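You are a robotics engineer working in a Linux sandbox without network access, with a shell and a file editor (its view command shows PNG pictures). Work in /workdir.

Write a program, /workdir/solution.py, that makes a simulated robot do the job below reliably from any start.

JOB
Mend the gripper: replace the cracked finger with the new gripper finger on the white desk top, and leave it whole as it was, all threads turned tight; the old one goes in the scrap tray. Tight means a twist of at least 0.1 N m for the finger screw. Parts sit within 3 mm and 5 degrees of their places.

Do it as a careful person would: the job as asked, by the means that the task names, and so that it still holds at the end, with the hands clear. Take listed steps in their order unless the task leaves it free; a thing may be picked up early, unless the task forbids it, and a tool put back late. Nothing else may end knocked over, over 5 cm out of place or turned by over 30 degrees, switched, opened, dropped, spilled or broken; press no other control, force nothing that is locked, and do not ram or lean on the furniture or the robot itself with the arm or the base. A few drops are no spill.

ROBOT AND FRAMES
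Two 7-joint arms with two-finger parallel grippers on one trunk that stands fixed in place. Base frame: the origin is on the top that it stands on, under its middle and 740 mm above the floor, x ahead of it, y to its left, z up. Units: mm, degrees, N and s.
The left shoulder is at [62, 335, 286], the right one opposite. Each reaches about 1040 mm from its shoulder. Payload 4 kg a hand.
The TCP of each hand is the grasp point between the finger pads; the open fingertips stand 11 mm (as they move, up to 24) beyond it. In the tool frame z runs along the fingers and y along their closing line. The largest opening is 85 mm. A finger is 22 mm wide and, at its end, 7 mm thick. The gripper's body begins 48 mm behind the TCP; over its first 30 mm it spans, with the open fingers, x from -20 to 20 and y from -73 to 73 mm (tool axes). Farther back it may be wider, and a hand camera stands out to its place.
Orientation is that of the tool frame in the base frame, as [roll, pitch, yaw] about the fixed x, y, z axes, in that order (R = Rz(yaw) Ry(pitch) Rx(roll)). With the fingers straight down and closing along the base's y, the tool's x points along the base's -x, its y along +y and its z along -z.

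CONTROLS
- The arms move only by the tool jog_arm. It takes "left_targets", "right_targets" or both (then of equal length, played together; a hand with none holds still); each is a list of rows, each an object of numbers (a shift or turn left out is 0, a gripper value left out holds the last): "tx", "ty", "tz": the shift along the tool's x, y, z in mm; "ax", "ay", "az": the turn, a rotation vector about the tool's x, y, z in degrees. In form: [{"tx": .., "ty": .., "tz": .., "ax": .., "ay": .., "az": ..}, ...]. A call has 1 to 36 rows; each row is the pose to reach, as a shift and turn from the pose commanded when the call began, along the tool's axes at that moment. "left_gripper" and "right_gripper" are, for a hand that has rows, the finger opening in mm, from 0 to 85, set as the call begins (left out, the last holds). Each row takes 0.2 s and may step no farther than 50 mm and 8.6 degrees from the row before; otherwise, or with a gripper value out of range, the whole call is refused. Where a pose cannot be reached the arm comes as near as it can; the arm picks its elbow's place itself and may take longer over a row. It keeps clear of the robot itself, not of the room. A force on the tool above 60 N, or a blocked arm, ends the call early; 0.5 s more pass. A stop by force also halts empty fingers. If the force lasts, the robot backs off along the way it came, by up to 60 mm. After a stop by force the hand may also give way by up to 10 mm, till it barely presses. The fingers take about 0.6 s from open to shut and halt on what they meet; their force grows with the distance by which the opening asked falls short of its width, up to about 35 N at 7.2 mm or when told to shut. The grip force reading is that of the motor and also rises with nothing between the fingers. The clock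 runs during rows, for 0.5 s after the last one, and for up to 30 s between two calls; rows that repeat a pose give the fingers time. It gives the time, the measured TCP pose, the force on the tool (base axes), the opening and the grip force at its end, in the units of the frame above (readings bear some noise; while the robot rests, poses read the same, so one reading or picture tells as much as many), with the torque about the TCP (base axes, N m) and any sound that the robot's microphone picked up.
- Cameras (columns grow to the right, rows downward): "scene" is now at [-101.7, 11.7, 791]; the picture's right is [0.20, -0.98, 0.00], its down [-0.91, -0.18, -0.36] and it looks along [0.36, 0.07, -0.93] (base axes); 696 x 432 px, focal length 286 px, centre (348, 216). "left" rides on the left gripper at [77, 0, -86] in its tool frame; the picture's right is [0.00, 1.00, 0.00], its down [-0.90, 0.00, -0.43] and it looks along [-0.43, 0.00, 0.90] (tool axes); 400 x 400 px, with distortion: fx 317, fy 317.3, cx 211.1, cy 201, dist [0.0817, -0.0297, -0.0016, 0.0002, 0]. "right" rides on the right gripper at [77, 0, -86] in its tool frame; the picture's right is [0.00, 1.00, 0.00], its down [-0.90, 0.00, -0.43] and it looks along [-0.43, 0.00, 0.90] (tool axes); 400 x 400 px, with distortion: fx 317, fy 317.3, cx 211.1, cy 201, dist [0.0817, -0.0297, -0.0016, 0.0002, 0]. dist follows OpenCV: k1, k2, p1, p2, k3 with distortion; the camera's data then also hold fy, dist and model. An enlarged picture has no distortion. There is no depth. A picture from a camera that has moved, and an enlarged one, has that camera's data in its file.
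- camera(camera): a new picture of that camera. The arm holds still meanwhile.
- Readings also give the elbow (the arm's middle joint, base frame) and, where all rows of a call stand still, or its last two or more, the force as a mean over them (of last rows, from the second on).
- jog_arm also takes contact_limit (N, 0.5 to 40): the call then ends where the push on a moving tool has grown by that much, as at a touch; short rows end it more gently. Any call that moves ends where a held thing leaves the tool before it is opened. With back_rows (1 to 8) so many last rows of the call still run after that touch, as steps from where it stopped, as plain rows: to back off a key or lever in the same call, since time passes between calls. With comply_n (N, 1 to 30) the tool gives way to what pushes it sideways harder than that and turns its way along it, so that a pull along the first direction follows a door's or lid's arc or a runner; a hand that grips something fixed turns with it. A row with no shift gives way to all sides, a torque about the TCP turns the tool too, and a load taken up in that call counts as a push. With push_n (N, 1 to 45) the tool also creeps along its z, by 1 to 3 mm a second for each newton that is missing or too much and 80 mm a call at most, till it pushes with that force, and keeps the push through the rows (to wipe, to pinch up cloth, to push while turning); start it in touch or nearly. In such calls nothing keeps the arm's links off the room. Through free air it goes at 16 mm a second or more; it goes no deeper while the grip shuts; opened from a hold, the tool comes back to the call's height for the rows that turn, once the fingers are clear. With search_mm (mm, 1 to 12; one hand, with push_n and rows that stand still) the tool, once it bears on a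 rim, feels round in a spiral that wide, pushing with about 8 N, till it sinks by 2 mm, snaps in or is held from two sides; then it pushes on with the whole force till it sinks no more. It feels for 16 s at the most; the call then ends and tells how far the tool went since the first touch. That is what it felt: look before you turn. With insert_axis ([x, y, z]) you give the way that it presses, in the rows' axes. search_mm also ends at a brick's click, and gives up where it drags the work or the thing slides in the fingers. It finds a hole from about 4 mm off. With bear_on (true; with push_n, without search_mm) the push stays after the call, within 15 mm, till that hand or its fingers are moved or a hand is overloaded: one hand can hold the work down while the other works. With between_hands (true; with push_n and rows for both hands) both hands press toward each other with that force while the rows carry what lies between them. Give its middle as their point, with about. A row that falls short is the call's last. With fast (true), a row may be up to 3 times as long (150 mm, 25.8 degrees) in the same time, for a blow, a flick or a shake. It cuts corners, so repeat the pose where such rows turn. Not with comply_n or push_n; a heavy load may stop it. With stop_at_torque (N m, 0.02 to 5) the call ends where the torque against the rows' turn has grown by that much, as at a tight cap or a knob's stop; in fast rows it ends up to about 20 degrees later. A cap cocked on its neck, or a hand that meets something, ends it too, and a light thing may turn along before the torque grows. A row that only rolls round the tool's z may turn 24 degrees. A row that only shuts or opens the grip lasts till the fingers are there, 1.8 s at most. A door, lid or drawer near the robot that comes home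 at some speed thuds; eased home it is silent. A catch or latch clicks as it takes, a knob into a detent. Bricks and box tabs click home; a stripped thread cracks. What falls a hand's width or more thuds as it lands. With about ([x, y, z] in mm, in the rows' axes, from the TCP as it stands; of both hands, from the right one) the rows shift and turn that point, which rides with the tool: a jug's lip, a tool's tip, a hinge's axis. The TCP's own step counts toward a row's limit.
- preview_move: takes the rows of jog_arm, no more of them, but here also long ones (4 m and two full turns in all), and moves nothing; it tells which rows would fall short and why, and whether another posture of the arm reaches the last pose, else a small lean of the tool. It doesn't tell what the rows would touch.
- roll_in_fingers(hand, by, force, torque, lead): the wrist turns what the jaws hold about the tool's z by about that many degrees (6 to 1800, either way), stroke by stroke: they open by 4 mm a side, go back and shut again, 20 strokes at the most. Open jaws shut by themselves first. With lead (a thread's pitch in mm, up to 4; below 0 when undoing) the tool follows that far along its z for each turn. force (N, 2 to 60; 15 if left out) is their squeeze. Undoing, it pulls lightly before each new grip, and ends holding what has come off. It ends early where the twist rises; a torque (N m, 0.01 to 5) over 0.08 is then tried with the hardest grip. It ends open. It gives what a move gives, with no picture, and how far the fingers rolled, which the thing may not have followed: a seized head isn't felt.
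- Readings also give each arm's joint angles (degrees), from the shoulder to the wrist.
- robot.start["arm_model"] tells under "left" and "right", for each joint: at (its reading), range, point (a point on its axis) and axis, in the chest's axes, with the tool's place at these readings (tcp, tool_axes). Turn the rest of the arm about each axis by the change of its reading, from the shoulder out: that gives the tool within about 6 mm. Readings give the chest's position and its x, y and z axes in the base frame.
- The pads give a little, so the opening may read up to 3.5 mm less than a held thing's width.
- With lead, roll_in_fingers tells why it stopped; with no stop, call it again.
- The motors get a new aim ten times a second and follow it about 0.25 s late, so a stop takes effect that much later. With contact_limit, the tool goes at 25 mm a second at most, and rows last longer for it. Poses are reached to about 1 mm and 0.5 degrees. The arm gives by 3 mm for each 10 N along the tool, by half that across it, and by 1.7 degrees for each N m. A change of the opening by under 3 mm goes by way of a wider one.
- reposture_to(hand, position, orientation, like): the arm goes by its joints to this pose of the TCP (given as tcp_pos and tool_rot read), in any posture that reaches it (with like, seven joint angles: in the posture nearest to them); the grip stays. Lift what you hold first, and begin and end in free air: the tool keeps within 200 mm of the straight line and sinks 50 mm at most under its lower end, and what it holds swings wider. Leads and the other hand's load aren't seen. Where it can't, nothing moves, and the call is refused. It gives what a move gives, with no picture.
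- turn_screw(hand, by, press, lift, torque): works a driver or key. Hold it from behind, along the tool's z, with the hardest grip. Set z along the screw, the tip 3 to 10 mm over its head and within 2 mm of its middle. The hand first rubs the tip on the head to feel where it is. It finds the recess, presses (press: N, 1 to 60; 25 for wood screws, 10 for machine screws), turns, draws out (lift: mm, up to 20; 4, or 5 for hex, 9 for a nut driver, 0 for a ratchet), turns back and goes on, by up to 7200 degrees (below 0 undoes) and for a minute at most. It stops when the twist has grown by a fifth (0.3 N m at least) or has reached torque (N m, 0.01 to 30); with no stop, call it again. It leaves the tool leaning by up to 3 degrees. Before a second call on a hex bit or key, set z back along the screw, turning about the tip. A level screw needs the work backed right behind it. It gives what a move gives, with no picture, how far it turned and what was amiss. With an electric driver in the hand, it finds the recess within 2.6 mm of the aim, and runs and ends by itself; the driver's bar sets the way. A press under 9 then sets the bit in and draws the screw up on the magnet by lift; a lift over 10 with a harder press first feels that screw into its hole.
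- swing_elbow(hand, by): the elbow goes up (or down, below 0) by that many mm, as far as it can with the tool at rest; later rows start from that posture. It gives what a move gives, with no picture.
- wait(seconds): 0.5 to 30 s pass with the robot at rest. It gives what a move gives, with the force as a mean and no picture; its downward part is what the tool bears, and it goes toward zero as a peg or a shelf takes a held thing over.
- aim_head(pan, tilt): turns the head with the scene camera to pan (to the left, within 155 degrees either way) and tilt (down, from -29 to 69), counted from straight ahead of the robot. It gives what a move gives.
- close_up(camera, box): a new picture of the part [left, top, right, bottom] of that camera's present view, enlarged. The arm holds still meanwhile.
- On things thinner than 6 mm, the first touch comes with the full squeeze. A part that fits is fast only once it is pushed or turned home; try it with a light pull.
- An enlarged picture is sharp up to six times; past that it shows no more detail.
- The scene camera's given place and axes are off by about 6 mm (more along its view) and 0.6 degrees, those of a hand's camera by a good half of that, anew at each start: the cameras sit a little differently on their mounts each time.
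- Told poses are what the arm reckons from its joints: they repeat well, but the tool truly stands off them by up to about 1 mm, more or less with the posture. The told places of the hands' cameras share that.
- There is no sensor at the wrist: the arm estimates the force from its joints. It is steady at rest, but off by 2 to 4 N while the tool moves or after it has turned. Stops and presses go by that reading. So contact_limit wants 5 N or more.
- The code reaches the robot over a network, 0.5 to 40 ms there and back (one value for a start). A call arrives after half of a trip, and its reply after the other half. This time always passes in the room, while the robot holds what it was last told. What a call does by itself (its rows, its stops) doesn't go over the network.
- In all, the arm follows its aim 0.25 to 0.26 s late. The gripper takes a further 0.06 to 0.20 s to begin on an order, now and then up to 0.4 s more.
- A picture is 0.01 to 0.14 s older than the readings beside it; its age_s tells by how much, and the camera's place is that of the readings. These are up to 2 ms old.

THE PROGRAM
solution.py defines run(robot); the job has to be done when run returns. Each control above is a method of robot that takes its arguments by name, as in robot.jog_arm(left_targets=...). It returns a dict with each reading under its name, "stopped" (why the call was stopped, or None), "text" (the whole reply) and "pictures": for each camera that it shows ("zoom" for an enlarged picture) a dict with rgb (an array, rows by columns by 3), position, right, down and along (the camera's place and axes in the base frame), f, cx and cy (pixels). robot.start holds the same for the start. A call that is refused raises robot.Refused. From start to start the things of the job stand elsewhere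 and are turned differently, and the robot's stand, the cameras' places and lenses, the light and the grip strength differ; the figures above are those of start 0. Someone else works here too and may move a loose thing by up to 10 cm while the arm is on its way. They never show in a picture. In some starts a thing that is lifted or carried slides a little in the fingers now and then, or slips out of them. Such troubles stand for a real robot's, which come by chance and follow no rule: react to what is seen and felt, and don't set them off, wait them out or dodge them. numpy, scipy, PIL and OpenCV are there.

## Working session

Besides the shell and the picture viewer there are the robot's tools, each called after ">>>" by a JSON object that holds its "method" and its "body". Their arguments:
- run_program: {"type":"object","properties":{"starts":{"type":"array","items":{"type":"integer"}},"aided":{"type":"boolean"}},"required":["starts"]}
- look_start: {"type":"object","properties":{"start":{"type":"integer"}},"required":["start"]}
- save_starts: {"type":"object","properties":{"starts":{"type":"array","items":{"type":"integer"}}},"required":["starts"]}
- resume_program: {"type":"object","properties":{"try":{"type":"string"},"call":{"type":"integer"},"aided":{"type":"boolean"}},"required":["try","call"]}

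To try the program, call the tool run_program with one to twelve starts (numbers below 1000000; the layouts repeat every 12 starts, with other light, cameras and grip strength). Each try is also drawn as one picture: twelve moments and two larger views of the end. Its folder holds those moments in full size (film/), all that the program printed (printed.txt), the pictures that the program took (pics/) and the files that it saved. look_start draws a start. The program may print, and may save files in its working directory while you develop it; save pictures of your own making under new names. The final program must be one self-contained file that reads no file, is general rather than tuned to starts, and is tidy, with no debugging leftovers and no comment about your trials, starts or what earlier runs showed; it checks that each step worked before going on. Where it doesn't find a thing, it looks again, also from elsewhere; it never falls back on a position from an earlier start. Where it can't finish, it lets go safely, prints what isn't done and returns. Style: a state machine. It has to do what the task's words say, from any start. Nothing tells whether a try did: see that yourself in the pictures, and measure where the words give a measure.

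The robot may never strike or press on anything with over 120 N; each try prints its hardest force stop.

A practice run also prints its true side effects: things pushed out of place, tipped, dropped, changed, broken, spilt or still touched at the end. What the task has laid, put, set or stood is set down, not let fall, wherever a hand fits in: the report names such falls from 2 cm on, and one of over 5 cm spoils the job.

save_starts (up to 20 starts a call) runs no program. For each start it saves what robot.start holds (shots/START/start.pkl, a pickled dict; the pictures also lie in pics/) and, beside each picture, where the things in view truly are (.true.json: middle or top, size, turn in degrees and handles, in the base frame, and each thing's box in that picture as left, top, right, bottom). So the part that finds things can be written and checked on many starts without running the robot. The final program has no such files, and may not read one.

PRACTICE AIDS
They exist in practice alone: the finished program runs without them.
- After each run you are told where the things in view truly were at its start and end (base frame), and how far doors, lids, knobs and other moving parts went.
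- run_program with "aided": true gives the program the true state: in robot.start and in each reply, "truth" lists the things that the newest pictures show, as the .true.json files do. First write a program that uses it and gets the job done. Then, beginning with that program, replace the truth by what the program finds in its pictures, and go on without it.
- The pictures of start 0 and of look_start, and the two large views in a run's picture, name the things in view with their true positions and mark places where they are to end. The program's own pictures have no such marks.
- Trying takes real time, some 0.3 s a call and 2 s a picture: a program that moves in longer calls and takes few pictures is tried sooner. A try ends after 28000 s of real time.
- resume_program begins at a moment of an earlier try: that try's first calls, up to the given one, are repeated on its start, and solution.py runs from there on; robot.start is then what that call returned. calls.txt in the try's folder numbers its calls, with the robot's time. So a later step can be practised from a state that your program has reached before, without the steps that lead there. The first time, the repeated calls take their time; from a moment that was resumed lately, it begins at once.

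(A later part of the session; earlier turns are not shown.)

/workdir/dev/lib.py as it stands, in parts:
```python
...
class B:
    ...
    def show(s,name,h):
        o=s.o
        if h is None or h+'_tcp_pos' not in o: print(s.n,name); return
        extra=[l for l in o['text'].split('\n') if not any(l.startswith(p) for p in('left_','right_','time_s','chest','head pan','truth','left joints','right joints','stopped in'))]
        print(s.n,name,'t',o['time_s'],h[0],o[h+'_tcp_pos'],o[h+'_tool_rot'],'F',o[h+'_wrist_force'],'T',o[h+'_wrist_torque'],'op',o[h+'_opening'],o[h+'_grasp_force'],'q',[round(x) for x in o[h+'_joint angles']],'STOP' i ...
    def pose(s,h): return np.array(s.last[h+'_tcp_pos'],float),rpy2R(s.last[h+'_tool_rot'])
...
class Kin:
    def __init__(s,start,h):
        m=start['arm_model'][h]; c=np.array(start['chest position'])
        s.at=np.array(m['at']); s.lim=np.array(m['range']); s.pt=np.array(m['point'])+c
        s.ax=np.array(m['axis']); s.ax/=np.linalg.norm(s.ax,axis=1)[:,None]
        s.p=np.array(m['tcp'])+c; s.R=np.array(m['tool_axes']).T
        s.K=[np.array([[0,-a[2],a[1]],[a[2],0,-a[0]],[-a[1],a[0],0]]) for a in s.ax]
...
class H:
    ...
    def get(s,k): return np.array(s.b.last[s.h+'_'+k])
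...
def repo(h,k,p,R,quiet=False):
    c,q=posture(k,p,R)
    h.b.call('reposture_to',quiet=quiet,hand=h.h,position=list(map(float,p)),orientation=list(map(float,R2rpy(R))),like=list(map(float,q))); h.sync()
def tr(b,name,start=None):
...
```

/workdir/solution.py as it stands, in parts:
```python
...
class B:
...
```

```bash
mkdir -p /workdir/src; cd /workdir; cat > src/a_geometry.py <<'E'
import itertools

import cv2
import numpy as np
from scipy.optimize import least_squares
from scipy.spatial.transform import Rotation


class Trouble(Exception):
    """A step did not work; the state machine decides what follows."""


# ---------------------------------------------------------------- geometry
# Poses are 4x4 matrices in the base frame; lengths in mm, angles in degrees.

def frame(position=(0, 0, 0), rotation=None):
    pose = np.eye(4)
    pose[:3, 3] = position
    if rotation is not None:
        pose[:3, :3] = rotation
    return pose


def shift(x=0.0, y=0.0, z=0.0):
    return frame((x, y, z))


def turn(x=0.0, y=0.0, z=0.0):
    return frame(rotation=Rotation.from_rotvec([x, y, z], degrees=True).as_matrix())


def level(position, yaw):
    """An upright frame whose x axis points to the azimuth yaw."""
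    return frame(position) @ turn(z=yaw)


def downward(position, azimuth):
    """A tool pose with the fingers straight down and the camera toward azimuth."""
    return level(position, azimuth) @ turn(x=180)


def raised(pose, by):
    return shift(z=by) @ pose


def inverse(pose):
    return np.linalg.inv(pose)


def apply(pose, points):
    return np.asarray(points, float) @ pose[:3, :3].T + pose[:3, 3]


def difference(start, end):
    """Shift and rotation vector from start to end, in the axes of start."""
    step = inverse(start) @ end
    return step[:3, 3], Rotation.from_matrix(step[:3, :3]).as_rotvec(degrees=True)


def between(start, end, share):
    offset, spin = difference(start, end)
    return start @ frame(offset * share) @ turn(*spin * share)


def norm(vector):
    return np.linalg.norm(vector, axis=-1)


def unit(vector):
    return vector / np.maximum(norm(vector), 1e-9)[..., None]


def heading(vector):
    return float(np.degrees(np.arctan2(vector[1], vector[0])))


def wrap(angle):
    return (angle + 180) % 360 - 180


def balls_along(start, end, count, radius):
    """Rows of (x, y, z, radius) that stand for a rod."""
    return np.c_[np.linspace(start, end, count), np.full(count, radius)]


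def moved_balls(pose, balls):
    return np.c_[apply(pose, balls[:, :3]), balls[:, 3]]

E
cat > src/b_motion.py <<'E'

# ---------------------------------------------------------------- the arms and the room

UPPER_ARM, FOREARM, WRIST_TO_TCP = 421.0, 314.4, 310.0
JOINT_SIGNS = {"left": (-1, 1, 1, 1, 1, 1, 1), "right": (1, 1, -1, 1, -1, 1, -1)}
SWIVELS = np.radians([0, -10, 10, -22, 22, -36, 36, -52, 52])
FINGERTIP = 24.0            # how far the nearly shut fingertips stand beyond the TCP
LOW_ROOM = 275.0            # below this height, unknown things may stand around the work
NOTHING = np.zeros((0, 4))
HAND_BALLS = np.vstack([
    balls_along((0, 0, -310), (0, 0, -190), 4, 46), balls_along((0, 0, -160), (0, 0, -100), 3, 41),
    balls_along((56, -24, -142), (56, 24, -142), 2, 28), [[88, 0, -93, 23], [-34, 0, -98, 25]],
    balls_along((0, -48, -58), (0, 48, -58), 4, 24)])
MAST_BALLS = balls_along((0, 0, 113), (-150, 0, 790), 24, 22)
MAST_BOXES = [(level((0, 0, 25), 0), (48, 48, 25)), (level((0, 0, 72), 0), (34, 34, 23)),
              (level((-6, 0, 105), 0), (84, 26, 10))]


def spin_matrices(axis, angles):
    cos, sin = np.cos(angles), np.sin(angles)
    first, second = (0, 1) if axis == 2 else (2, 0)
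    matrices = np.zeros(angles.shape + (3, 3))
    matrices[..., axis, axis] = 1
    matrices[..., first, first] = matrices[..., second, second] = cos
    matrices[..., second, first], matrices[..., first, second] = sin, -sin
    return matrices


def zyz_branches(matrices):
    """Both sets of z-y-z angles of each rotation, stacked on the last axis but one."""
    middle = np.arccos(np.clip(matrices[..., 2, 2], -1, 1))
    first = np.arctan2(matrices[..., 1, 2], matrices[..., 0, 2])
    last = np.arctan2(matrices[..., 2, 1], -matrices[..., 2, 0])
    return np.stack([np.stack([first, middle, last], -1),
                     np.stack([first + np.pi, -middle, last + np.pi], -1)], -2)


class Arm:
    """Shoulder-elbow-wrist model of an arm, close enough to choose postures and paths."""

    def __init__(self, name, start):
        model = start["arm_model"][name]
        self.shoulder = np.array(start["chest position"]) + (*model["point"][0][:2], 0)
        self.limits = np.array(model["range"], float)
        self.signs = np.array(JOINT_SIGNS[name])
        self.column = balls_along((*self.shoulder[:2], 20), self.shoulder, 8, 52)

    def postures(self, poses):
        """Joint angles [pose, option, 7] for each elbow place and branch; NaN out of reach."""
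        rotations = poses[:, None, :3, :3]
        line = poses[:, None, :3, 3] - WRIST_TO_TCP * rotations[..., 2] - self.shoulder
        length, along = norm(line)[..., None], unit(line)
        ahead = (UPPER_ARM ** 2 - FOREARM ** 2 + length ** 2) / (2 * length)
        radius = np.sqrt(np.maximum(UPPER_ARM ** 2 - ahead ** 2, 1.0))
        up = unit((0, 0, 1) - along * along[..., 2:])
        aside = np.cos(SWIVELS)[:, None] * up + np.sin(SWIVELS)[:, None] * np.cross(along, up)
        elbow = ahead * along + radius * aside
        upper, fore = unit(elbow), unit(line - elbow)
        hinge = unit(np.cross(upper, fore))
        at_elbow = np.stack([np.cross(hinge, upper), hinge, upper], -1)
        bend = np.arccos(np.clip((upper * fore).sum(-1), -1, 1))
        at_wrist = at_elbow @ spin_matrices(1, bend)
        joints = np.empty(bend.shape + (2, 2, 7))
        joints[..., :3] = zyz_branches(at_elbow)[..., :, None, :]
        joints[..., 3] = bend[..., None, None]
        joints[..., 4:] = zyz_branches(at_wrist.swapaxes(-1, -2) @ (rotations * (-1, -1, 1)))[..., None, :, :]
        joints = wrap(np.degrees(joints) * self.signs).reshape(len(poses), -1, 7)
        joints[np.abs(ahead[:, 0, 0]) >= UPPER_ARM] = np.nan
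        return joints

    def skeleton(self, joints):
        """Elbow, wrist, TCP and tool axes at these joint angles."""
        angles = np.radians(joints * self.signs)
        chain = list(itertools.accumulate(
            (spin_matrices(2 - i % 2, angles[..., i]) for i in range(7)), np.matmul))
        elbow = self.shoulder + UPPER_ARM * chain[2][..., 2]
        wrist = elbow + FOREARM * chain[4][..., 2]
        return elbow, wrist, wrist + WRIST_TO_TCP * chain[6][..., 2], chain[6] * (-1, -1, 1)

    def balls(self, joints, tool_balls):
        """Centres [..., n, 3] and radii of the balls that stand for the moving arm and its tool."""
        elbow, wrist, tcp, axes = self.skeleton(joints)
        links = [self.shoulder + (elbow - self.shoulder) * s for s in (0.45, 0.65, 0.85, 1)]
        links += [elbow + (wrist - elbow) * s for s in (0.2, 0.4, 0.6, 0.8)]
        tool = tcp[..., None, :] + tool_balls[:, :3] @ axes.swapaxes(-1, -2)
        return np.concatenate([np.stack(links, -2), tool], -2), np.r_[[50] * 8, tool_balls[:, 3]]

    def strain(self, joints):
        """A cost that grows toward the ends of the joints' ranges."""
        share = (joints - self.limits.mean(1)) / (np.diff(self.limits)[:, 0] / 2)
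        within = ((joints > self.limits[:, 0] + 4) & (joints < self.limits[:, 1] - 4)).all(-1)
        return np.where(within, 3 * (share ** 10).sum(-1) + 0.5 * (share[..., [2, 4]] ** 2).sum(-1), np.inf)


class Room:
    """What the arms must keep off: the desk, the mast, the known things and all unknown ground."""

    def __init__(self):
        self.things = {}        # name -> list of (pose, half sizes)

    def free_ground(self):
        """Half planes (normals, offsets) of the outline of the desk area that the work takes up."""
        corners = [apply(pose, np.array(half) * (sx, sy, 0))[:2] for boxes in self.things.values()
                   for pose, half in boxes for sx in (-1, 1) for sy in (-1, 1)]
        angles = np.radians(np.arange(0, 360, 15))
        normals = np.c_[np.cos(angles), np.sin(angles)]
        return normals, (np.array(corners) @ normals.T).max(0) if corners else np.full(len(normals), -1e4)

    def clearance(self, centres, radii, balls, ignore=()):
        """The least gap between each set of balls and the room."""
        normals, offsets = self.free_ground()
        height = centres[..., 2]
        outside = (centres[..., :2] @ normals.T - offsets).max(-1)
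        gap = np.minimum(np.maximum(height - LOW_ROOM, 0.9 * (95 + 0.45 * height - outside)), height + 25)
        known = [box for name, boxes in self.things.items() if name not in ignore for box in boxes]
        for pose, half in MAST_BOXES + known:
            local = np.abs(apply(inverse(pose), centres)) - half
            gap = np.minimum(gap, norm(np.maximum(local, 0)))
        squares = (centres ** 2).sum(-1)[..., None] - 2 * centres @ balls[:, :3].T + (balls[:, :3] ** 2).sum(-1)
        gap = np.minimum(gap, (np.sqrt(np.maximum(squares, 0)) - balls[:, 3]).min(-1))
        return (gap - radii).min(-1)


class Link:
    """The robot's controls, with the newest readings."""

    def __init__(self, robot):
        self.robot = robot
        self.readings = dict(robot.start)

    def call(self, control, **arguments):
        try:
            reply = getattr(self.robot, control)(**arguments)
        except self.robot.Refused as refusal:
            raise Trouble(f"{control} was refused: {refusal}") from None
        self.readings.update(reply)
        return reply


class Hand:
    """One arm with its gripper: straight moves, touches and checked travel."""

    def __init__(self, name, link, room):
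        self.name, self.link, self.room = name, link, room
        self.arm = Arm(name, link.robot.start)
        self.side = 1 if name == "left" else -1
        self.home = downward((380, 330 * self.side, 400), 0)
        self.other = None
        self.load = NOTHING         # balls, in the tool frame, of what is held
        self.aim = self.pose        # the pose last commanded

    def reading(self, what):
        return np.array(self.link.readings[f"{self.name}_{what}"], float)

    @property
    def pose(self):
        axes = Rotation.from_euler("xyz", self.reading("tool_rot"), degrees=True).as_matrix()
        return frame(self.reading("tcp_pos"), axes)

    @property
    def opening(self):
        return float(self.reading("opening"))

    def tool_balls(self, opening=None, load=None):
        half = (self.opening if opening is None else opening) / 2
        fingers = [[0, side * (half + out), z, radius] for side in (-1, 1)
                   for out, z, radius in ((4, 10, 10), (6, -8, 12), (14, -30, 17))]
        return np.vstack([HAND_BALLS, fingers, self.load if load is None else load])

    def clearance(self, joints, tool_balls, ignore=(), other_joints=None):
        """Gap to the room and the other arm; to the own column for all but the upper arm."""
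        centres, radii = self.arm.balls(joints, tool_balls)
        other = self.other.reading("joint angles") if other_joints is None else other_joints
        balls = np.vstack([MAST_BALLS, self.other.arm.column])
        if "other arm" not in ignore:
            balls = np.vstack([balls, np.column_stack(self.other.arm.balls(other, self.other.tool_balls()))])
        own = norm(centres[..., 8:, None, :] - self.arm.column[:, :3]) - self.arm.column[:, 3]
        return np.minimum(self.room.clearance(centres, radii, balls, ignore), (own.min(-1) - radii[8:]).min(-1))

    def plan(self, poses, opening=None, load=None, ignore=()):
        """Cost and joint angles of the best posture that passes through all these poses."""
        joints = self.arm.postures(np.array(poses))
        cost = self.arm.strain(joints).max(0) + np.repeat(SWIVELS ** 2 * 2, 4)
        cost[(np.abs(np.diff(joints, axis=0)) > 150).any((0, 2))] = np.inf
        usable = np.isfinite(cost)
        if usable.any():
            gap = self.clearance(joints[:, usable], self.tool_balls(opening, load), ignore).min(0)
            cost[usable] += np.where(gap > 2, (np.maximum(30 - gap, 0) / 14) ** 2, np.inf)
        best = int(np.argmin(cost))
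        return cost[best], joints[:, best]

    def play(self, poses, grip=None, **options):
        """Passes through the poses, a row each; returns why it stopped, or None."""
        for first in range(0, len(poses), 36):
            part = poses[first:first + 36]
            rows = [dict(zip(("tx", "ty", "tz", "ax", "ay", "az"), map(float, np.r_[difference(self.aim, pose)])))
                    for pose in part]
            if grip is not None:
                options[f"{self.name}_gripper"] = float(grip)
            reply = self.link.call("jog_arm", **{f"{self.name}_targets": rows}, **options)
            short = "out of reach" in reply["text"]
            self.aim = self.pose if reply["stopped"] or short or "push_n" in options else part[-1]
            if short:
                raise Trouble(f"the {self.name} hand fell short of its aim")
            if reply["stopped"]:
                return reply["stopped"]
        return None

    def line(self, target, step=45.0):
        offset, spin = difference(self.aim, target)
        count = max(1, int(np.ceil(max(norm(offset) / step, norm(spin) / 8))))
        return [between(self.aim, target, (i + 1) / count) for i in range(count)]

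    def move(self, target, grip=None, step=45.0, **options):
        """A straight move through free air."""
        stopped = self.play(self.line(target, step), grip, **options)
        if stopped:
            raise Trouble(f"the {self.name} hand was stopped: {stopped}")

    def settle(self, target, grip=None):
        """Moves to the target and takes out what the arm's friction leaves of the way."""
        self.move(target, grip)
        for _ in range(3):
            offset, spin = difference(self.pose, target)
            if norm(offset) < 0.25 and norm(spin) < 0.25:
                break
            self.aim = self.pose
            self.move(target)

    def touch(self, target, force=5.0, step=1.5):
        """Moves slowly toward the target; tells whether something was met on the way."""
        return self.play(self.line(target, step), contact_limit=force) is not None

    def grip(self, opening):
        self.play([self.aim], opening)

    def reposture(self, target, joints):
        angles = Rotation.from_matrix(target[:3, :3]).as_euler("xyz", degrees=True)
        reply = self.link.call("reposture_to", hand=self.name, position=target[:3, 3].tolist(),
                               orientation=angles.tolist(), like=joints.tolist())
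        self.aim = self.pose
        if reply["stopped"] or norm(self.aim[:3, 3] - target[:3, 3]) > 10:
            raise Trouble(f"the {self.name} hand did not arrive: {reply['stopped']}")

    def path_gap(self, start, end):
        """The least gap on the way between two postures, where it is less than at both ends."""
        gaps = self.clearance(np.linspace(start, end, 25), self.tool_balls())
        return gaps.min() if gaps.min() < min(gaps[0], gaps[-1]) - 3 else max(gaps.min(), 30.0)

    def travel(self, target, joints=None):
        """Goes by the joints to a pose in free air, by way of a higher pose where need be."""
        if joints is None:
            cost, (joints,) = self.plan([target])
            if not np.isfinite(cost):
                raise Trouble(f"no posture of the {self.name} arm reaches its aim")
        start = self.reading("joint angles")
        routes = [(self.path_gap(start, joints), [])]
        if routes[0][0] < 30:
            halfway = (start + joints) / 2
            _, _, tcp, axes = self.arm.skeleton(halfway)
            detours = [shift(ahead, 0, up) @ frame(tcp, axes) for up in (80, 160, 240) for ahead in (0, 120, 240)]
            for via in detours + [self.home]:
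                options = self.arm.postures(via[None])[0]
                cost = self.arm.strain(options) + np.nan_to_num(norm(options - halfway)) / 30
                if np.isfinite(cost.min()):
                    best = options[np.argmin(cost)]
                    gap = min(self.path_gap(start, best), self.path_gap(best, joints),
                              self.clearance(best, self.tool_balls()))
                    routes.append((gap, [(via, best)]))
                    if gap >= 30:
                        break
        gap, stops = max(routes, key=lambda route: route[0])
        if gap < 10:
            raise Trouble(f"no clear way for the {self.name} arm")
        for pose, posture in stops + [(target, joints)]:
            self.reposture(pose, posture)

E
cat > dev/dbg.py <<'E'

# ---- development only
np.set_printoptions(precision=2,suppress=True,linewidth=190)
_call=Link.call
def _logged(self,control,**k):
    self.n=getattr(self,'n',0)+1
    try: o=_call(self,control,**k)
    except Trouble as t:
        self.n-=1; print('   REFUSED',control,t); raise
    h=k.get('hand') or ('left' if 'left_targets' in k else 'right' if 'right_targets' in k else None)
    if control=='preview_move': print(self.n,control,o['text'][:300]); return o
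    if h and h+'_tcp_pos' in o:
        extra=[l for l in o['text'].split('\n') if not any(l.startswith(p) for p in('left_','right_','time_s','chest','head pan','truth','left joints','right joints','stopped in'))]
        print(' ',self.n,control[:5],'t',o['time_s'],h[0],o[h+'_tcp_pos'],o[h+'_tool_rot'],'F',o[h+'_wrist_force'],'op',o[h+'_opening'],o[h+'_grasp_force'],'q',[round(x) for x in o[h+'_joint angles']],('like '+str([round(x) for x in k['like']])) if 'like' in k else '','STOP '+o['stopped'][:110] if o['stopped'] else '',extra or '')
    else: print(' ',self.n,control,k.get('camera',''))
    return o
Link.call=_logged
def truth(link,name): return [t for t in link.readings.get('truth',[]) if name in t['name']]
E
cat > /tmp/t1.py <<'E'
import pickle,time
exec(open('/workdir/src/a_geometry.py').read()+open('/workdir/src/b_motion.py').read())
np.set_printoptions(precision=1,suppress=True,linewidth=190)
class R: pass
for i in range(12):
    r=R(); r.start=pickle.load(open(f'/workdir/shots/{i}/start.pkl','rb'))
    link=Link(r); room=Room(); L=Hand('left',link,room); Rr=Hand('right',link,room); L.other=Rr; Rr.other=L
    for h in (L,Rr):
        q=h.reading('joint angles'); e,w,t,a=h.arm.skeleton(q)
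        t0=time.time(); c,j=h.plan([h.home]); 
        print(i,h.name,t-h.pose[:3,3],np.abs(a-h.pose[:3,:3]).max().round(3),e-h.reading('elbow'),round(c,2),j[0],round(h.path_gap(q,j[0])),round(h.clearance(q,h.tool_balls())),round(time.time()-t0,3))
E
python3 /tmp/t1.py
```

```text
0 left [ 2.6  0.  -2.8] 0.001 [-1.1 -5.2 -1.1] 0.23 [-0.   0.8  0.  88.6  0.  90.6  0. ] 30 21 0.005
0 right [ -2.3 -11.4  -6.2] 0.003 [-7.  -8.2 -3. ] 0.23 [ 0.   0.8  0.  88.6  0.  90.6 -0. ] 54 54 0.003
1 left [ 5.1  0.5 -0.6] 0.001 [ 3.2 -6.1 -0.3] 0.23 [-0.   0.8  0.  88.7  0.  90.6  0. ] 31 31 0.004
1 right [ 2.9  0.6 -0.9] 0.001 [-1.8  5.1 -0.1] 0.23 [ 0.   0.8  0.  88.7  0.  90.6 -0. ] 49 49 0.003
2 left [0.3 2.  0.2] 0.001 [-4.1 -3.8  0.5] 0.23 [ 0.   0.8  0.  88.6  0.  90.6  0. ] 66 66 0.003
2 right [-6.8  0.7  0.5] 0.001 [-3.6  6.2  0.4] 0.23 [ 0.   0.8  0.  88.6  0.  90.6  0. ] 72 72 0.002
3 left [ 2.7 -0.2 -0.9] 0.002 [-2.6 -4.8  0.2] 0.23 [ 0.   0.8  0.  88.6  0.  90.6  0. ] 30 0 0.004
3 right [-7.1  0.6  0.7] 0.0 [-3.4  6.4  0.4] 0.23 [ 0.   0.8  0.  88.6  0.  90.6  0. ] 67 67 0.002
4 left [ 3.6  0.2 -2.6] 0.001 [-1.  -5.4 -0.9] 0.23 [-0.   0.7  0.  88.7  0.  90.6  0. ] 30 -13 0.004
4 right [15.9  0.5 -8.3] 0.0 [12.6  4.2 -3.6] 0.23 [ 0.   0.7  0.  88.7  0.  90.6 -0. ] -34 -16 0.003
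5 left [-2.2 12.6 -8.3] 0.001 [-6.1  9.7 -3.8] 0.23 [ 0.   0.8  0.  88.7  0.  90.6  0. ] 30 30 0.004
5 right [ 3.6  1.5 -1.2] 0.001 [-0.4  5.9 -0.2] 0.23 [ 0.   0.8  0.  88.7  0.  90.6  0. ] 61 61 0.002
6 left [ 3.9 -0.6 -3.2] 0.001 [ 0.1 -5.7 -0.8] 0.23 [ 0.   0.8  0.  88.7  0.  90.6  0. ] 30 -9 0.004
6 right [-12.4  -3.    5.4] 0.002 [-10.1   3.7   3. ] 0.23 [ 0.   0.8  0.  88.7  0.  90.6  0. ] 30 -6 0.002
7 left [ 5.2 -1.6 -0.9] 0.001 [ 0.  -6.5 -0.5] 0.23 [-0.   0.8  0.  88.7  0.  90.6  0. ] 74 74 0.004
7 right [ 9.6  1.6 -3.3] 0.001 [ 5.4  7.  -1.2] 0.23 [ 0.   0.8  0.  88.7  0.  90.6 -0. ] 30 10 0.002
8 left [10.2  1.1 -3.4] 0.001 [ 7.3 -5.3 -1.3] 0.23 [ 0.   0.8  0.  88.7  0.  90.6  0. ] 30 -1 0.004
8 right [ 9.   1.1 -3.3] 0.001 [ 5.7  6.8 -1.8] 0.23 [ 0.   0.8  0.  88.7  0.  90.6  0. ] 30 -15 0.002
9 left [ 8.7  2.2 -3.6] 0.002 [ 6.6 -4.5 -1.7] 0.23 [ 0.   0.8  0.  88.6  0.  90.6  0. ] 30 -22 0.003
9 right [ 3.7  1.1 -1.4] 0.001 [ 0.2  6.4 -0.3] 0.23 [ 0.   0.8  0.  88.6  0.  90.6  0. ] 81 81 0.002
10 left [ 5.3 -2.  -4.1] 0.001 [ 1.5 -6.5 -1.3] 0.23 [-0.   0.8  0.  88.7  0.  90.6  0. ] 30 -16 0.004
10 right [ -2.1 -11.6  -6.4] 0.001 [-6.9 -7.6 -3.2] 0.23 [ 0.   0.8  0.  88.7  0.  90.6 -0. ] 74 74 0.003
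11 left [ 5.6 -1.4 -0.7] 0.001 [ 0.7 -6.2  0.1] 0.23 [ 0.   0.7  0.  88.7  0.  90.6 -0. ] 78 78 0.004
11 right [-11.6  -1.4   4.4] 0.001 [-9.6  4.3  2.8] 0.23 [-0.   0.7  0.  88.7  0.  90.6  0. ] 30 -6 0.002
```

```bash
cd /workdir; cat > dev/mk.sh <<'E'
#!/bin/bash
# usage: mk.sh extra files... ; builds solution.py from src/a,b + given files
cd /workdir; cat src/a_geometry.py src/b_motion.py "$@" > solution.py; python3 -m py_compile solution.py
E
cat > dev/e15.py <<'E'

DRIVER_BALLS=np.vstack([balls_along((14,0,0),(96,0,0),5,17),balls_along((120,0,0),(200,0,0),5,5)])
def setup(robot):
    link=Link(robot); room=Room(); L=Hand('left',link,room); R=Hand('right',link,room); L.other=R; R.other=L
    for h in (L,R): h.move(raised(h.aim,max(0,420-h.aim[2,3])))
    for h in sorted((L,R),key=lambda h:-abs(h.pose[1,3])): h.travel(h.home)
    return link,room,L,R
def true_room(link,room,T):
    C=[t for t in T if t['name']=='cracked finger' and 'centre' in t][0]
    F=level(C['centre'][:2]+[0],C['yaw'])
    room.things['gripper']=[(F@shift(-49,0,41),(100,28,41)),(F@shift(-49,0,5),(115,58,5)),(F@shift(-49,0,110),(36,13,34))]
    for t in T:
        if t['name']=='scrap tray' and 'top' in t: room.things['tray']=[(level(t['top'][:2]+[14],t['yaw']),(70,55,14))]
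        if t['name']=='screw holder': room.things['holder']=[(level(t['centre'],t['yaw']),(40,22,7))]
        if t['name']=='gripper finger' and t['centre'][2]<50: room.things['new']=[(level(t['centre'],t['yaw']),(32,12,35))]
        if 'driver' in t['name']: room.things['driver']=[(level(t['centre'],t['yaw']),(102,16,16))]
    return F
def neck_grasps():
    for az,pitch,roll in itertools.product((0,180),(0,-12,12,-24,24,-34,34),(0,-14,14)):
        yield (pitch/20)**2+(roll/12)**2+az/180, shift(90)@turn(x=roll)@turn(y=pitch)@downward((0,0,13),az)
def rear_grasp(roll): return shift(42)@turn(x=roll)@turn(y=90)
def meeting(A,B,g):
    best=(np.inf,)
    for x,az,dip,roll in itertools.product((340,430),(-30,0,30),(20,35,50,65),(-30,0,30)):
        D=level((x,0,440),A.side*(90+az))@turn(y=dip)@turn(x=roll)@shift(-60)
        ca,qa=A.plan([D@g@shift(z=-70),D@g],opening=45,load=NOTHING,ignore=['other arm'])
        if ca>=best[0]: continue
        for r in (0,90,180,270):
            P=D@rear_grasp(r)
            cb,qb=B.plan([P@shift(z=-90),P],opening=50,load=NOTHING,ignore=['other arm'])
            if ca+cb<best[0]:
                gap=B.clearance(qb,B.tool_balls(50,NOTHING),other_joints=qa[1]).min()
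                if gap>3: best=(ca+cb,D,qa,r,qb,gap,(x,az,dip,roll,r))
    return best
def run(robot):
    link,room,L,R=setup(robot)
    link.call('camera',camera='scene'); T=link.readings['truth']+robot.start['truth']
    if not any('driver' in t['name'] for t in T):
        R.travel(downward((250,-560,420),60)); link.call('camera',camera='right'); T+=link.readings['truth']; R.travel(R.home)
    F=true_room(link,room,T); d=[t for t in T if 'driver' in t['name']][0]; print(d)
    D0=level(d['centre'],d['yaw'])@shift(-102)
    opts=[]
    for h in (L,R):
        for pen,g in neck_grasps():
            P=D0@g; c,q=h.plan([raised(P,220),raised(P,60),P],opening=50,ignore=['driver'])
            opts.append((c+pen+norm(P[:2,3]-h.arm.shoulder[:2])/100,h,g,q))
    opts.sort(key=lambda o:o[0]); c,A,g,q=opts[0]; B=A.other; print('pick',c,A.name,difference(np.eye(4),g),q)
    P=D0@g
    A.travel(raised(P,220),q[0]); A.move(raised(P,40),grip=50); A.settle(P); A.grip(0)
    A.load=moved_balls(inverse(g),DRIVER_BALLS); del room.things['driver']
    A.move(raised(P,220))
    m=meeting(A,B,g); print('meet',m[0],m[5:],m[2],m[4]); _,D,qa,r,qb=m[:5]
    A.travel(D@g,qa[1]); A.settle(D@g)
    PB=D@rear_grasp(r); A.load=NOTHING
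    B.travel(PB@shift(z=-90),qb[0]); B.settle(B.aim,grip=55); link.call('camera',camera=B.name); link.call('camera',camera='scene'); print(truth(link,'driver'),D@shift(102))
    B.touch(PB@shift(z=-12),step=5); B.touch(PB@shift(z=16)); print('palm',difference(PB,B.pose))
    B.grip(0); A.grip(50); A.move(A.aim@shift(z=-70)); link.call('camera',camera=B.name);link.call('camera',camera=A.name);link.call('camera',camera='scene'); print(truth(link,'driver'))
    B.load=moved_balls(inverse(rear_grasp(r)),DRIVER_BALLS)
    A.travel(A.home)
    S=apply(F,(20,0,86)); opts=[]
    for az in range(0,360,30):
        P=downward(S+(0,0,165),az); c,q=B.plan([raised(P,100),P,P@turn(z=60),P@turn(z=-60)],ignore=['gripper']); opts.append((c,az,q))
    c,az,q=min(opts,key=lambda o:o[0]); print(c,az,q)
    B.travel(downward(S+(0,0,265),az),q[0]); B.settle(downward(S+(0,0,195),az))
    link.call('camera',camera=B.name); print(truth(link,'driver'),truth(link,'screw'))
    link.call('close_up',camera=B.name,box=[160,110,260,210])
E
dev/mk.sh dev/dbg.py dev/e15.py; sed -i 's/330 \* self.side, 400/330 * self.side, 420/' src/b_motion.py; dev/mk.sh dev/dbg.py dev/e15.py
```

```text
(no output)
```

>>> {"method": "run_program", "body": {"starts": [2,3,9,11], "aided": true}}

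```text
start 2: the program crashed; ended at 27 s after 13 calls; force stops 0; side effects: gr driver is still touched; picture: runs/024_start2/film.png
truly, at the start (base frame, mm): gripper finger middle [116.0, -109.0, 35.0], turned -176.0 degrees; gripper finger middle [190.0, -171.0, 109.0], turned 90.0 degrees; cracked finger middle [190.0, -269.0, 109.0], turned -90.0 degrees; scrap tray top [246.0, 14.0, 4.0], turned -85.0 degrees; leaflet middle [485.0, -238.0, 133.0], turned -83.0 degrees; safety goggles middle [530.0, -660.0, 37.0], turned -105.0 degrees; cross screwdriver middle [189.0, -438.0, 15.0], turned -2.0 degrees; scrap tray middle [246.0, 14.0, 14.0], turned -85.0 degrees
truly, at the end (base frame, mm): gripper finger middle [116.0, -109.0, 35.0], turned -176.0 degrees; gripper finger middle [190.0, -171.0, 109.0], turned 90.0 degrees; cracked finger middle [190.0, -269.0, 109.0], turned -90.0 degrees; scrap tray top [246.0, 14.0, 4.0], turned -85.0 degrees; cross screwdriver middle [187.0, -437.0, 236.0], turned -2.0 degrees; screw holder middle [82.0, -191.0, 7.0], turned -54.0 degrees; leaflet middle [485.0, -238.0, 133.0], turned -83.0 degrees; safety goggles middle [530.0, -660.0, 37.0], turned -105.0 degrees
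  1 jog_a t 0.9 l [459.4, -17.3, 420.5] [180.0, 0.1, 180.0] F [-1.3, 0.9, 1.9] op 85.3 0.0 q [42, 33, 4, 41, -2, 107, 140]   
  2 jog_a t 1.8 r [378.0, -496.6, 420.4] [-179.9, 0.1, 180.0] F [-1.0, -1.3, 0.5] op 85.3 0.0 q [0, 6, 32, 80, -3, 95, -148]   
  3 repos t 10.0 r [380.3, -330.3, 419.4] [-179.9, -0.1, 0.0] F [2.4, 1.7, 5.6] op 85.3 0.1 q [9, 1, 10, 85, 0, 94, 1] like [0, 1, 0, 85, 0, 94, 0]  
  4 repos t 17.7 l [380.1, 329.8, 419.6] [180.0, 0.1, 0.1] F [-4.8, 2.0, 1.2] op 85.3 0.0 q [8, 1, 8, 85, 0, 94, 0] like [0, 1, 0, 85, 0, 94, 0]  
  5 camera scene
{'name': 'cross screwdriver', 'centre': [189.0, -438.0, 15.0], 'size': [204.0, 34.0, 31.0], 'yaw': -2.0, 'tilt': 0, 'foot_top_z': [0.0, 31.0], 'handles': [[132.0, -437.0, 15.0]]}
pick 4.415955416795986 right (array([95.29,  0.  , 11.88]), array([176.07,   0.  , -37.42])) [[-24.29   1.7   -0.   122.46   9.06  78.37  18.69]
 [-24.29  24.52   0.   137.33  13.51  41.33  10.31]
 [-24.29  36.61   0.   139.46  19.4   27.68   3.21]]
  6 repos t 20.1 r [181.9, -437.7, 247.0] [-180.0, 24.0, -2.1] F [3.3, 3.8, 3.4] op 85.3 0.0 q [-5, 1, 21, 123, 9, 78, 20] like [-24, 2, 0, 122, 9, 78, 19]  
  7 jog_a t 21.6 r [182.4, -437.9, 66.5] [-180.0, 24.3, -2.0] F [1.0, 2.5, 4.2] op 50.0 0.1 q [-10, 29, 18, 139, 3, 35, 24]   
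  8 jog_a t 22.3 r [182.4, -438.3, 26.8] [180.0, 24.2, -2.1] F [3.0, 2.7, 3.4] op 50.0 0.0 q [-12, 37, 16, 140, 1, 26, 24]   
  9 jog_a t 23.0 r [182.7, -437.6, 27.1] [-180.0, 24.0, -2.1] F [2.9, 2.3, 3.1] op 50.0 0.0 q [-12, 37, 16, 140, 1, 26, 24]   
  10 jog_a t 23.7 r [182.7, -437.5, 27.1] [180.0, 24.0, -1.6] F [2.7, 2.2, 3.2] op 50.0 0.0 q [-12, 37, 16, 140, 1, 26, 25]   
  11 jog_a t 24.4 r [181.0, -437.7, 26.0] [180.0, 24.0, -2.1] F [2.4, 2.3, 3.1] op 50.0 0.0 q [-13, 37, 16, 140, 1, 26, 25]   
  12 jog_a t 25.6 r [182.0, -438.4, 26.1] [180.0, 24.0, -2.1] F [2.3, 2.6, 3.7] op 27.2 21.7 q [-13, 37, 16, 140, 1, 26, 25]   
  13 jog_a t 27.1 r [180.2, -437.1, 246.4] [180.0, 24.0, -2.0] F [2.8, 3.1, 1.3] op 27.2 22.0 q [-5, 1, 20, 123, 9, 78, 20]   
Traceback (most recent call last):
  File "solution.py", line 435, in run
    m=meeting(A,B,g); print('meet',m[0],m[5:],m[2],m[4]); _,D,qa,r,qb=m[:5]
                                              ~^^^
IndexError: tuple index out of range

start 3: the program crashed; ended at 30 s after 8 calls; force stops 0; side effects: none; picture: runs/024_start3/film.png
truly, at the start (base frame, mm): gripper finger middle [309.0, -158.0, 35.0], turned -145.0 degrees; gripper finger middle [190.0, -171.0, 109.0], turned 90.0 degrees; cracked finger middle [190.0, -269.0, 109.0], turned -90.0 degrees; scrap tray top [211.0, 25.0, 4.0], turned 62.0 degrees; leaflet middle [512.0, -175.0, 133.0], turned -81.0 degrees; safety goggles middle [530.0, -660.0, 37.0], turned -105.0 degrees; scrap tray middle [211.0, 25.0, 14.0], turned 62.0 degrees
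truly, at the end (base frame, mm): gripper finger middle [309.0, -158.0, 35.0], turned -145.0 degrees; gripper finger middle [190.0, -171.0, 109.0], turned 90.0 degrees; finger screw middle [190.0, -173.0, 77.0], turned -90.0 degrees; finger screw middle [190.0, -151.0, 77.0], turned -90.0 degrees; finger screw middle [190.0, -267.0, 77.0], turned -90.0 degrees; finger screw middle [190.0, -289.0, 77.0], turned -90.0 degrees; cracked finger middle [190.0, -269.0, 109.0], turned -90.0 degrees; scrap tray top [211.0, 25.0, 4.0], turned 62.0 degrees; leaflet middle [512.0, -175.0, 133.0], turned -81.0 degrees
  1 jog_a t 1.3 l [452.3, -85.1, 420.2] [-179.9, 0.0, 180.0] F [0.9, 1.6, 1.3] op 85.3 0.1 q [45, 44, -9, 21, 7, 116, 132]   
  2 jog_a t 2.2 r [386.6, -493.2, 420.1] [-179.9, 0.1, 180.0] F [1.2, -0.7, -0.6] op 85.3 0.1 q [1, 7, 33, 79, -4, 95, -149]   
  3 repos t 10.3 r [379.8, -330.4, 419.7] [-179.8, 0.2, -0.3] F [-2.3, -1.3, -2.2] op 85.3 0.1 q [9, 1, 10, 85, 0, 94, 0] like [0, 1, 0, 85, 0, 94, 0]  
  4 repos t 17.6 l [379.9, 329.7, 420.1] [-179.9, -0.2, 0.0] F [1.3, 1.7, 0.6] op 85.3 0.2 q [6, 1, 6, 85, 0, 94, 0] like [0, 1, 0, 85, 0, 94, 0]  
  5 camera scene
  6 repos t 23.9 r [250.2, -559.9, 420.2] [-179.8, -0.1, 59.7] F [-0.8, 0.6, -1.0] op 85.3 0.1 q [-45, -2, 6, 88, 0, 94, 110] like [-50, -2, 0, 88, 0, 94, 110]  
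  7 camera right
  8 repos t 30.1 r [379.9, -330.0, 420.4] [179.8, -0.2, 0.1] F [-2.9, -2.2, -3.2] op 85.3 0.0 q [-18, 1, -19, 84, 1, 94, 0] like [0, 1, 0, 85, 0, 94, 0]  
Traceback (most recent call last):
  File "solution.py", line 423, in run
    F=true_room(link,room,T); d=[t for t in T if 'driver' in t['name']][0]; print(d)
                                ~~~~~~~~~~~~~~~~~~~~~~~~~~~~~~~~~~~~~~~^^^
IndexError: list index out of range

start 9: the program crashed; ended at 31 s after 8 calls; force stops 0; side effects: none; picture: runs/024_start9/film.png
truly, at the start (base frame, mm): gripper finger middle [98.0, 194.0, 35.0], turned 15.0 degrees; gripper finger middle [190.0, 29.0, 109.0], turned 90.0 degrees; cracked finger middle [190.0, -69.0, 109.0], turned -90.0 degrees; scrap tray top [243.0, 173.0, 4.0], turned -105.0 degrees; leaflet middle [460.0, -114.0, 133.0], turned -98.0 degrees; scrap tray middle [243.0, 173.0, 14.0], turned -105.0 degrees; tape measure middle [760.0, 440.0, 33.0], turned 115.0 degrees
truly, at the end (base frame, mm): gripper finger middle [98.0, 194.0, 35.0], turned 15.0 degrees; gripper finger middle [190.0, 29.0, 109.0], turned 90.0 degrees; finger screw middle [190.0, -67.0, 77.0], turned -90.0 degrees; finger screw middle [190.0, -89.0, 77.0], turned -90.0 degrees; cracked finger middle [190.0, -69.0, 109.0], turned -90.0 degrees; scrap tray top [243.0, 173.0, 4.0], turned -105.0 degrees; leaflet middle [460.0, -114.0, 133.0], turned -98.0 degrees; safety goggles middle [530.0, -460.0, 37.0], turned -105.0 degrees
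  1 jog_a t 1.3 l [461.8, 286.6, 420.0] [-180.0, 0.2, -180.0] F [-2.0, -1.1, -1.7] op 85.0 0.0 q [-24, 17, -43, 70, 12, 97, 163]   
  2 jog_a t 2.0 r [453.0, -76.2, 419.7] [179.9, 0.1, 180.0] F [0.8, 0.8, -1.2] op 85.0 0.1 q [23, 23, -17, 58, 7, 100, 142]   
  3 repos t 10.9 l [380.2, 330.1, 420.4] [180.0, 0.1, 0.1] F [-2.9, 6.0, -6.5] op 85.0 0.1 q [-10, 1, -10, 84, 0, 94, 0] like [0, 1, 0, 85, 0, 94, 0]  
  4 repos t 18.7 r [380.0, -329.9, 420.0] [180.0, 0.1, 0.0] F [0.0, -2.0, 0.4] op 85.0 0.1 q [6, 1, 6, 85, 0, 94, 0] like [0, 1, 0, 85, 0, 94, 0]  
  5 camera scene
  6 repos t 25.0 r [249.5, -559.7, 420.0] [179.8, 0.0, 60.2] F [-0.8, -0.6, -0.3] op 85.0 0.0 q [-40, -3, 11, 88, 0, 94, 110] like [-50, -2, 0, 88, 0, 94, 110]  
  7 camera right
  8 repos t 31.2 r [379.7, -330.4, 420.3] [-179.8, -0.1, 0.1] F [-0.1, -1.5, 0.3] op 85.0 0.0 q [-14, 1, -14, 85, 0, 94, 0] like [0, 1, 0, 85, 0, 94, 0]  
Traceback (most recent call last):
  File "solution.py", line 423, in run
    F=true_room(link,room,T); d=[t for t in T if 'driver' in t['name']][0]; print(d)
                                ~~~~~~~~~~~~~~~~~~~~~~~~~~~~~~~~~~~~~~~^^^
IndexError: list index out of range

start 11: the program crashed; ended at 34 s after 13 calls; force stops 0; side effects: gr driver is still touched; picture: runs/024_start11/film.png
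truly, at the start (base frame, mm): gripper finger middle [222.0, -95.0, 35.0], turned -131.0 degrees; gripper finger middle [110.0, -29.0, 109.0], turned -90.0 degrees; cracked finger middle [110.0, 69.0, 109.0], turned 90.0 degrees; scrap tray top [53.0, -170.0, 4.0], turned 95.0 degrees; screw holder middle [244.0, 67.0, 7.0], turned 103.0 degrees; cross screwdriver middle [226.0, 225.0, 15.0], turned 161.0 degrees
truly, at the end (base frame, mm): gripper finger middle [222.0, -95.0, 35.0], turned -131.0 degrees; gripper finger middle [110.0, -29.0, 109.0], turned -90.0 degrees; finger screw middle [110.0, -27.0, 77.0], turned 90.0 degrees; finger screw middle [110.0, -49.0, 77.0], turned 90.0 degrees; cracked finger middle [110.0, 69.0, 109.0], turned 90.0 degrees; scrap tray top [53.0, -170.0, 4.0], turned 95.0 degrees; cross screwdriver middle [225.0, 227.0, 235.0], turned 161.0 degrees; screw holder middle [244.0, 67.0, 7.0], turned 103.0 degrees
1, 180.0] F [1.6, -0.5, -1.6] op 85.3 0.1 q [18, 9, -23, 76, 4, 95, 140]   
  2 jog_a t 2.3 r [473.3, -389.1, 420.2] [-179.9, 0.2, -179.9] F [0.5, -1.7, 0.7] op 85.3 0.1 q [32, 20, 63, 70, -18, 100, -154]   
  3 repos t 10.7 r [380.4, -329.7, 420.4] [-180.0, 0.0, 0.1] F [-7.1, 3.6, -7.6] op 85.3 0.0 q [9, 1, 10, 85, 0, 94, 0] like [0, 1, 0, 85, 0, 94, 0]  
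  4 repos t 18.4 l [379.6, 329.9, 420.5] [180.0, 0.0, 0.0] F [2.0, -2.3, 1.9] op 85.3 0.0 q [2, 1, 3, 85, 0, 94, 0] like [0, 1, 0, 85, 0, 94, 0]  
  5 camera scene
{'name': 'cross screwdriver', 'centre': [226.0, 225.0, 15.0], 'size': [204.0, 34.0, 31.0], 'yaw': 161.0, 'tilt': 0, 'foot_top_z': [0.0, 31.0], 'handles': [[280.0, 206.0, 15.0]]}
pick 4.11115240480226 left (array([87.3 ,  0.  , 12.72]), array([179.01,  -0.  ,  18.82])) [[-53.33  15.74 -97.28 119.6   10.68  73.74 149.27]
 [ -8.26  27.82 -48.54 135.87  26.2   39.81 137.74]
 [  1.31  37.69 -37.2  138.74  41.8   28.41 124.28]]
  6 repos t 26.8 l [239.8, 220.4, 247.6] [-179.9, -12.0, 161.3] F [1.7, -0.1, -1.8] op 85.3 0.0 q [-47, 18, -91, 118, 13, 74, 148] like [-53, 16, -97, 120, 11, 74, 149]  
  7 jog_a t 28.1 l [240.2, 220.2, 68.3] [-179.9, -12.3, 160.8] F [0.8, -0.2, -0.9] op 50.4 0.0 q [-11, 37, -54, 136, 40, 41, 124]   
  8 jog_a t 29.0 l [239.3, 220.7, 28.0] [-179.9, -12.1, 160.8] F [1.6, 0.6, -1.4] op 50.4 0.0 q [-4, 42, -45, 138, 50, 33, 116]   
  9 jog_a t 29.7 l [240.5, 219.8, 28.1] [-179.9, -12.0, 160.7] F [1.1, 0.5, -1.3] op 50.4 0.0 q [-4, 42, -45, 137, 50, 33, 116]   
  10 jog_a t 30.4 l [240.1, 219.7, 26.7] [179.6, -12.2, 161.4] F [1.1, 0.4, -1.0] op 50.4 0.1 q [-3, 42, -44, 137, 50, 33, 115]   
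  11 jog_a t 31.1 l [240.1, 220.9, 27.9] [179.9, -11.5, 160.8] F [1.2, 0.4, -1.2] op 50.4 0.0 q [-4, 42, -44, 138, 51, 32, 115]   
  12 jog_a t 32.8 l [240.3, 220.7, 28.1] [179.9, -11.5, 160.8] F [1.1, -0.5, -0.5] op 27.3 42.6 q [-4, 42, -44, 138, 51, 32, 115]   
  13 jog_a t 34.3 l [238.5, 221.7, 248.0] [180.0, -11.7, 160.8] F [1.1, -0.4, -1.9] op 26.5 42.7 q [-49, 17, -92, 118, 12, 73, 150]   
Traceback (most recent call last):
  File "solution.py", line 435, in run
    m=meeting(A,B,g); print('meet',m[0],m[5:],m[2],m[4]); _,D,qa,r,qb=m[:5]
                                              ~^^^
IndexError: tuple index out of range
```

```bash
cd /workdir; cat > /tmp/t2.py <<'E'
import pickle,time
exec(open('/workdir/solution.py').read())
class R: pass
r=R(); r.start=pickle.load(open(f'/workdir/shots/11/start.pkl','rb'))
link=Link(r); room=Room(); A=Hand('left',link,room); B=Hand('right',link,room); A.other=B; B.other=A
link.readings['left_opening']=27
g=shift(90)@turn(y=-12)@downward((0,0,13),0)
for dip in (20,35,50):
    D=level((340,0,440),A.side*(90))@turn(y=dip)@shift(-60)
    ca,qa=A.plan([D@g@shift(z=-70),D@g],opening=45,load=NOTHING,ignore=['other arm']); print(ca,qa)
    for r in (0,90,180,270):
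        P=D@rear_grasp(r)
        cb,qb=B.plan([P@shift(z=-90),P],opening=50,load=NOTHING,ignore=['other arm'])
        print(r,cb,qb[1],B.clearance(qb,B.tool_balls(50,NOTHING),other_joints=qa[1]))
E
python3 /tmp/t2.py
```

```text
1.4409913228933855 [[  41.46   11.36   -0.     56.13   -6.26  107.1  -133.59]
 [  42.56    9.47    0.     71.65   -5.89   93.43 -133.2 ]]
0 0.3712990448065138 [105.27  -7.25  93.89 118.51 -70.49  67.51 -66.21] [92.59 18.54]
90 0.5828638366891516 [105.27  -7.25  93.89 118.51 109.51 -67.51  23.79] [66.95 15.09]
180 0.40601242321759345 [105.27  -7.25  93.89 118.51 -70.49  67.51 113.79] [92.59 18.54]
270 0.37106759072107576 [105.27  -7.25  93.89 118.51 -70.49  67.51  23.79] [66.95 15.09]
0.37837195147858577 [[  28.51    1.88   -0.     73.76  -20.11   92.73 -121.54]
 [  32.66    2.48    0.     85.02  -19.5    80.18 -121.39]]
0 0.23727729960636038 [ 85.65  -7.02  65.77 106.88 -50.95  64.47 -90.54] [92.59 18.54]
90 0.5633977275166568 [ 12.34  -2.46   0.   106.88 122.61 -71.8    5.15] [66.95 15.09]
180 0.2373045008943745 [ 85.65  -7.02  65.77 106.88 -50.95  64.47  89.46] [92.59 18.54]
270 0.23340789247771632 [ 85.65  -7.02  65.77 106.88 -50.95  64.47  -0.54] [66.95 15.09]
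0.1541237748919852 [[  13.83   -3.48    0.     89.71  -36.91   84.55 -103.26]
 [  21.81   -1.51   -0.     97.92  -37.04   71.62 -103.54]]
0 0.2568510804309334 [  23.05   -1.35    0.     94.16  -38.16   73.2  -106.26] [92.59 18.54]
90 0.8860754026663531 [ 23.05  -1.35   0.    94.16 141.84 -73.2  -16.26] [66.95 15.09]
180 0.23789963119158586 [ 23.05  -1.35   0.    94.16 -38.16  73.2   73.74] [92.59 18.54]
270 0.23733408497115982 [ 23.05  -1.35  -0.    94.16 -38.16  73.2  -16.26] [66.95 15.09]
```

```bash
cd /workdir; python3 - <<'E'
s=open('dev/e15.py').read()
s=s.replace("""    m=meeting(A,B,g);""","""    A.load,ld=NOTHING,A.load; m=meeting(A,B,g); A.load=ld;""")
s=s.replace("""        R.travel(downward((250,-560,420),60)); link.call('camera',camera='right'); T+=link.readings['truth']; R.travel(R.home)""",
"""        for P in (downward((330,-170,420),0),downward((290,-500,420),-30)):
            R.travel(P); link.call('camera',camera='right'); T+=link.readings['truth']
            if any('driver' in t['name'] for t in T): break""")
s=s.replace("A.settle(P); A.grip(0)","A.move(P); A.grip(0)").replace("; A.settle(D@g)","").replace("B.settle(B.aim,grip=55)","B.move(PB@shift(z=-90),grip=55)")
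s=s.replace("B.settle(downward(S+(0,0,195),az))","B.move(downward(S+(0,0,195),az))")
s+='''    for k in range(2):
        T=downward(S+(0,0,195+k*10),az+k*40); corr=np.zeros(3)
        for i in range(6):
            B.move(shift(*corr)@raised(T,8)); B.move(shift(*corr)@T,step=4); e=B.pose[:3,3]-T[:3,3]; print('ERR',e,corr,difference(T,B.pose)[1])
            if i>=2: corr=corr-e
        for i in range(4): B.move(raised(B.aim,-2),step=2); print('down',B.pose[:3,3]-T[:3,3])
    B.move(downward(S+(0,0,195),az))
'''
open('dev/e15.py','w').write(s)
E
dev/mk.sh dev/dbg.py dev/e15.py
```

```text
(no output)
```

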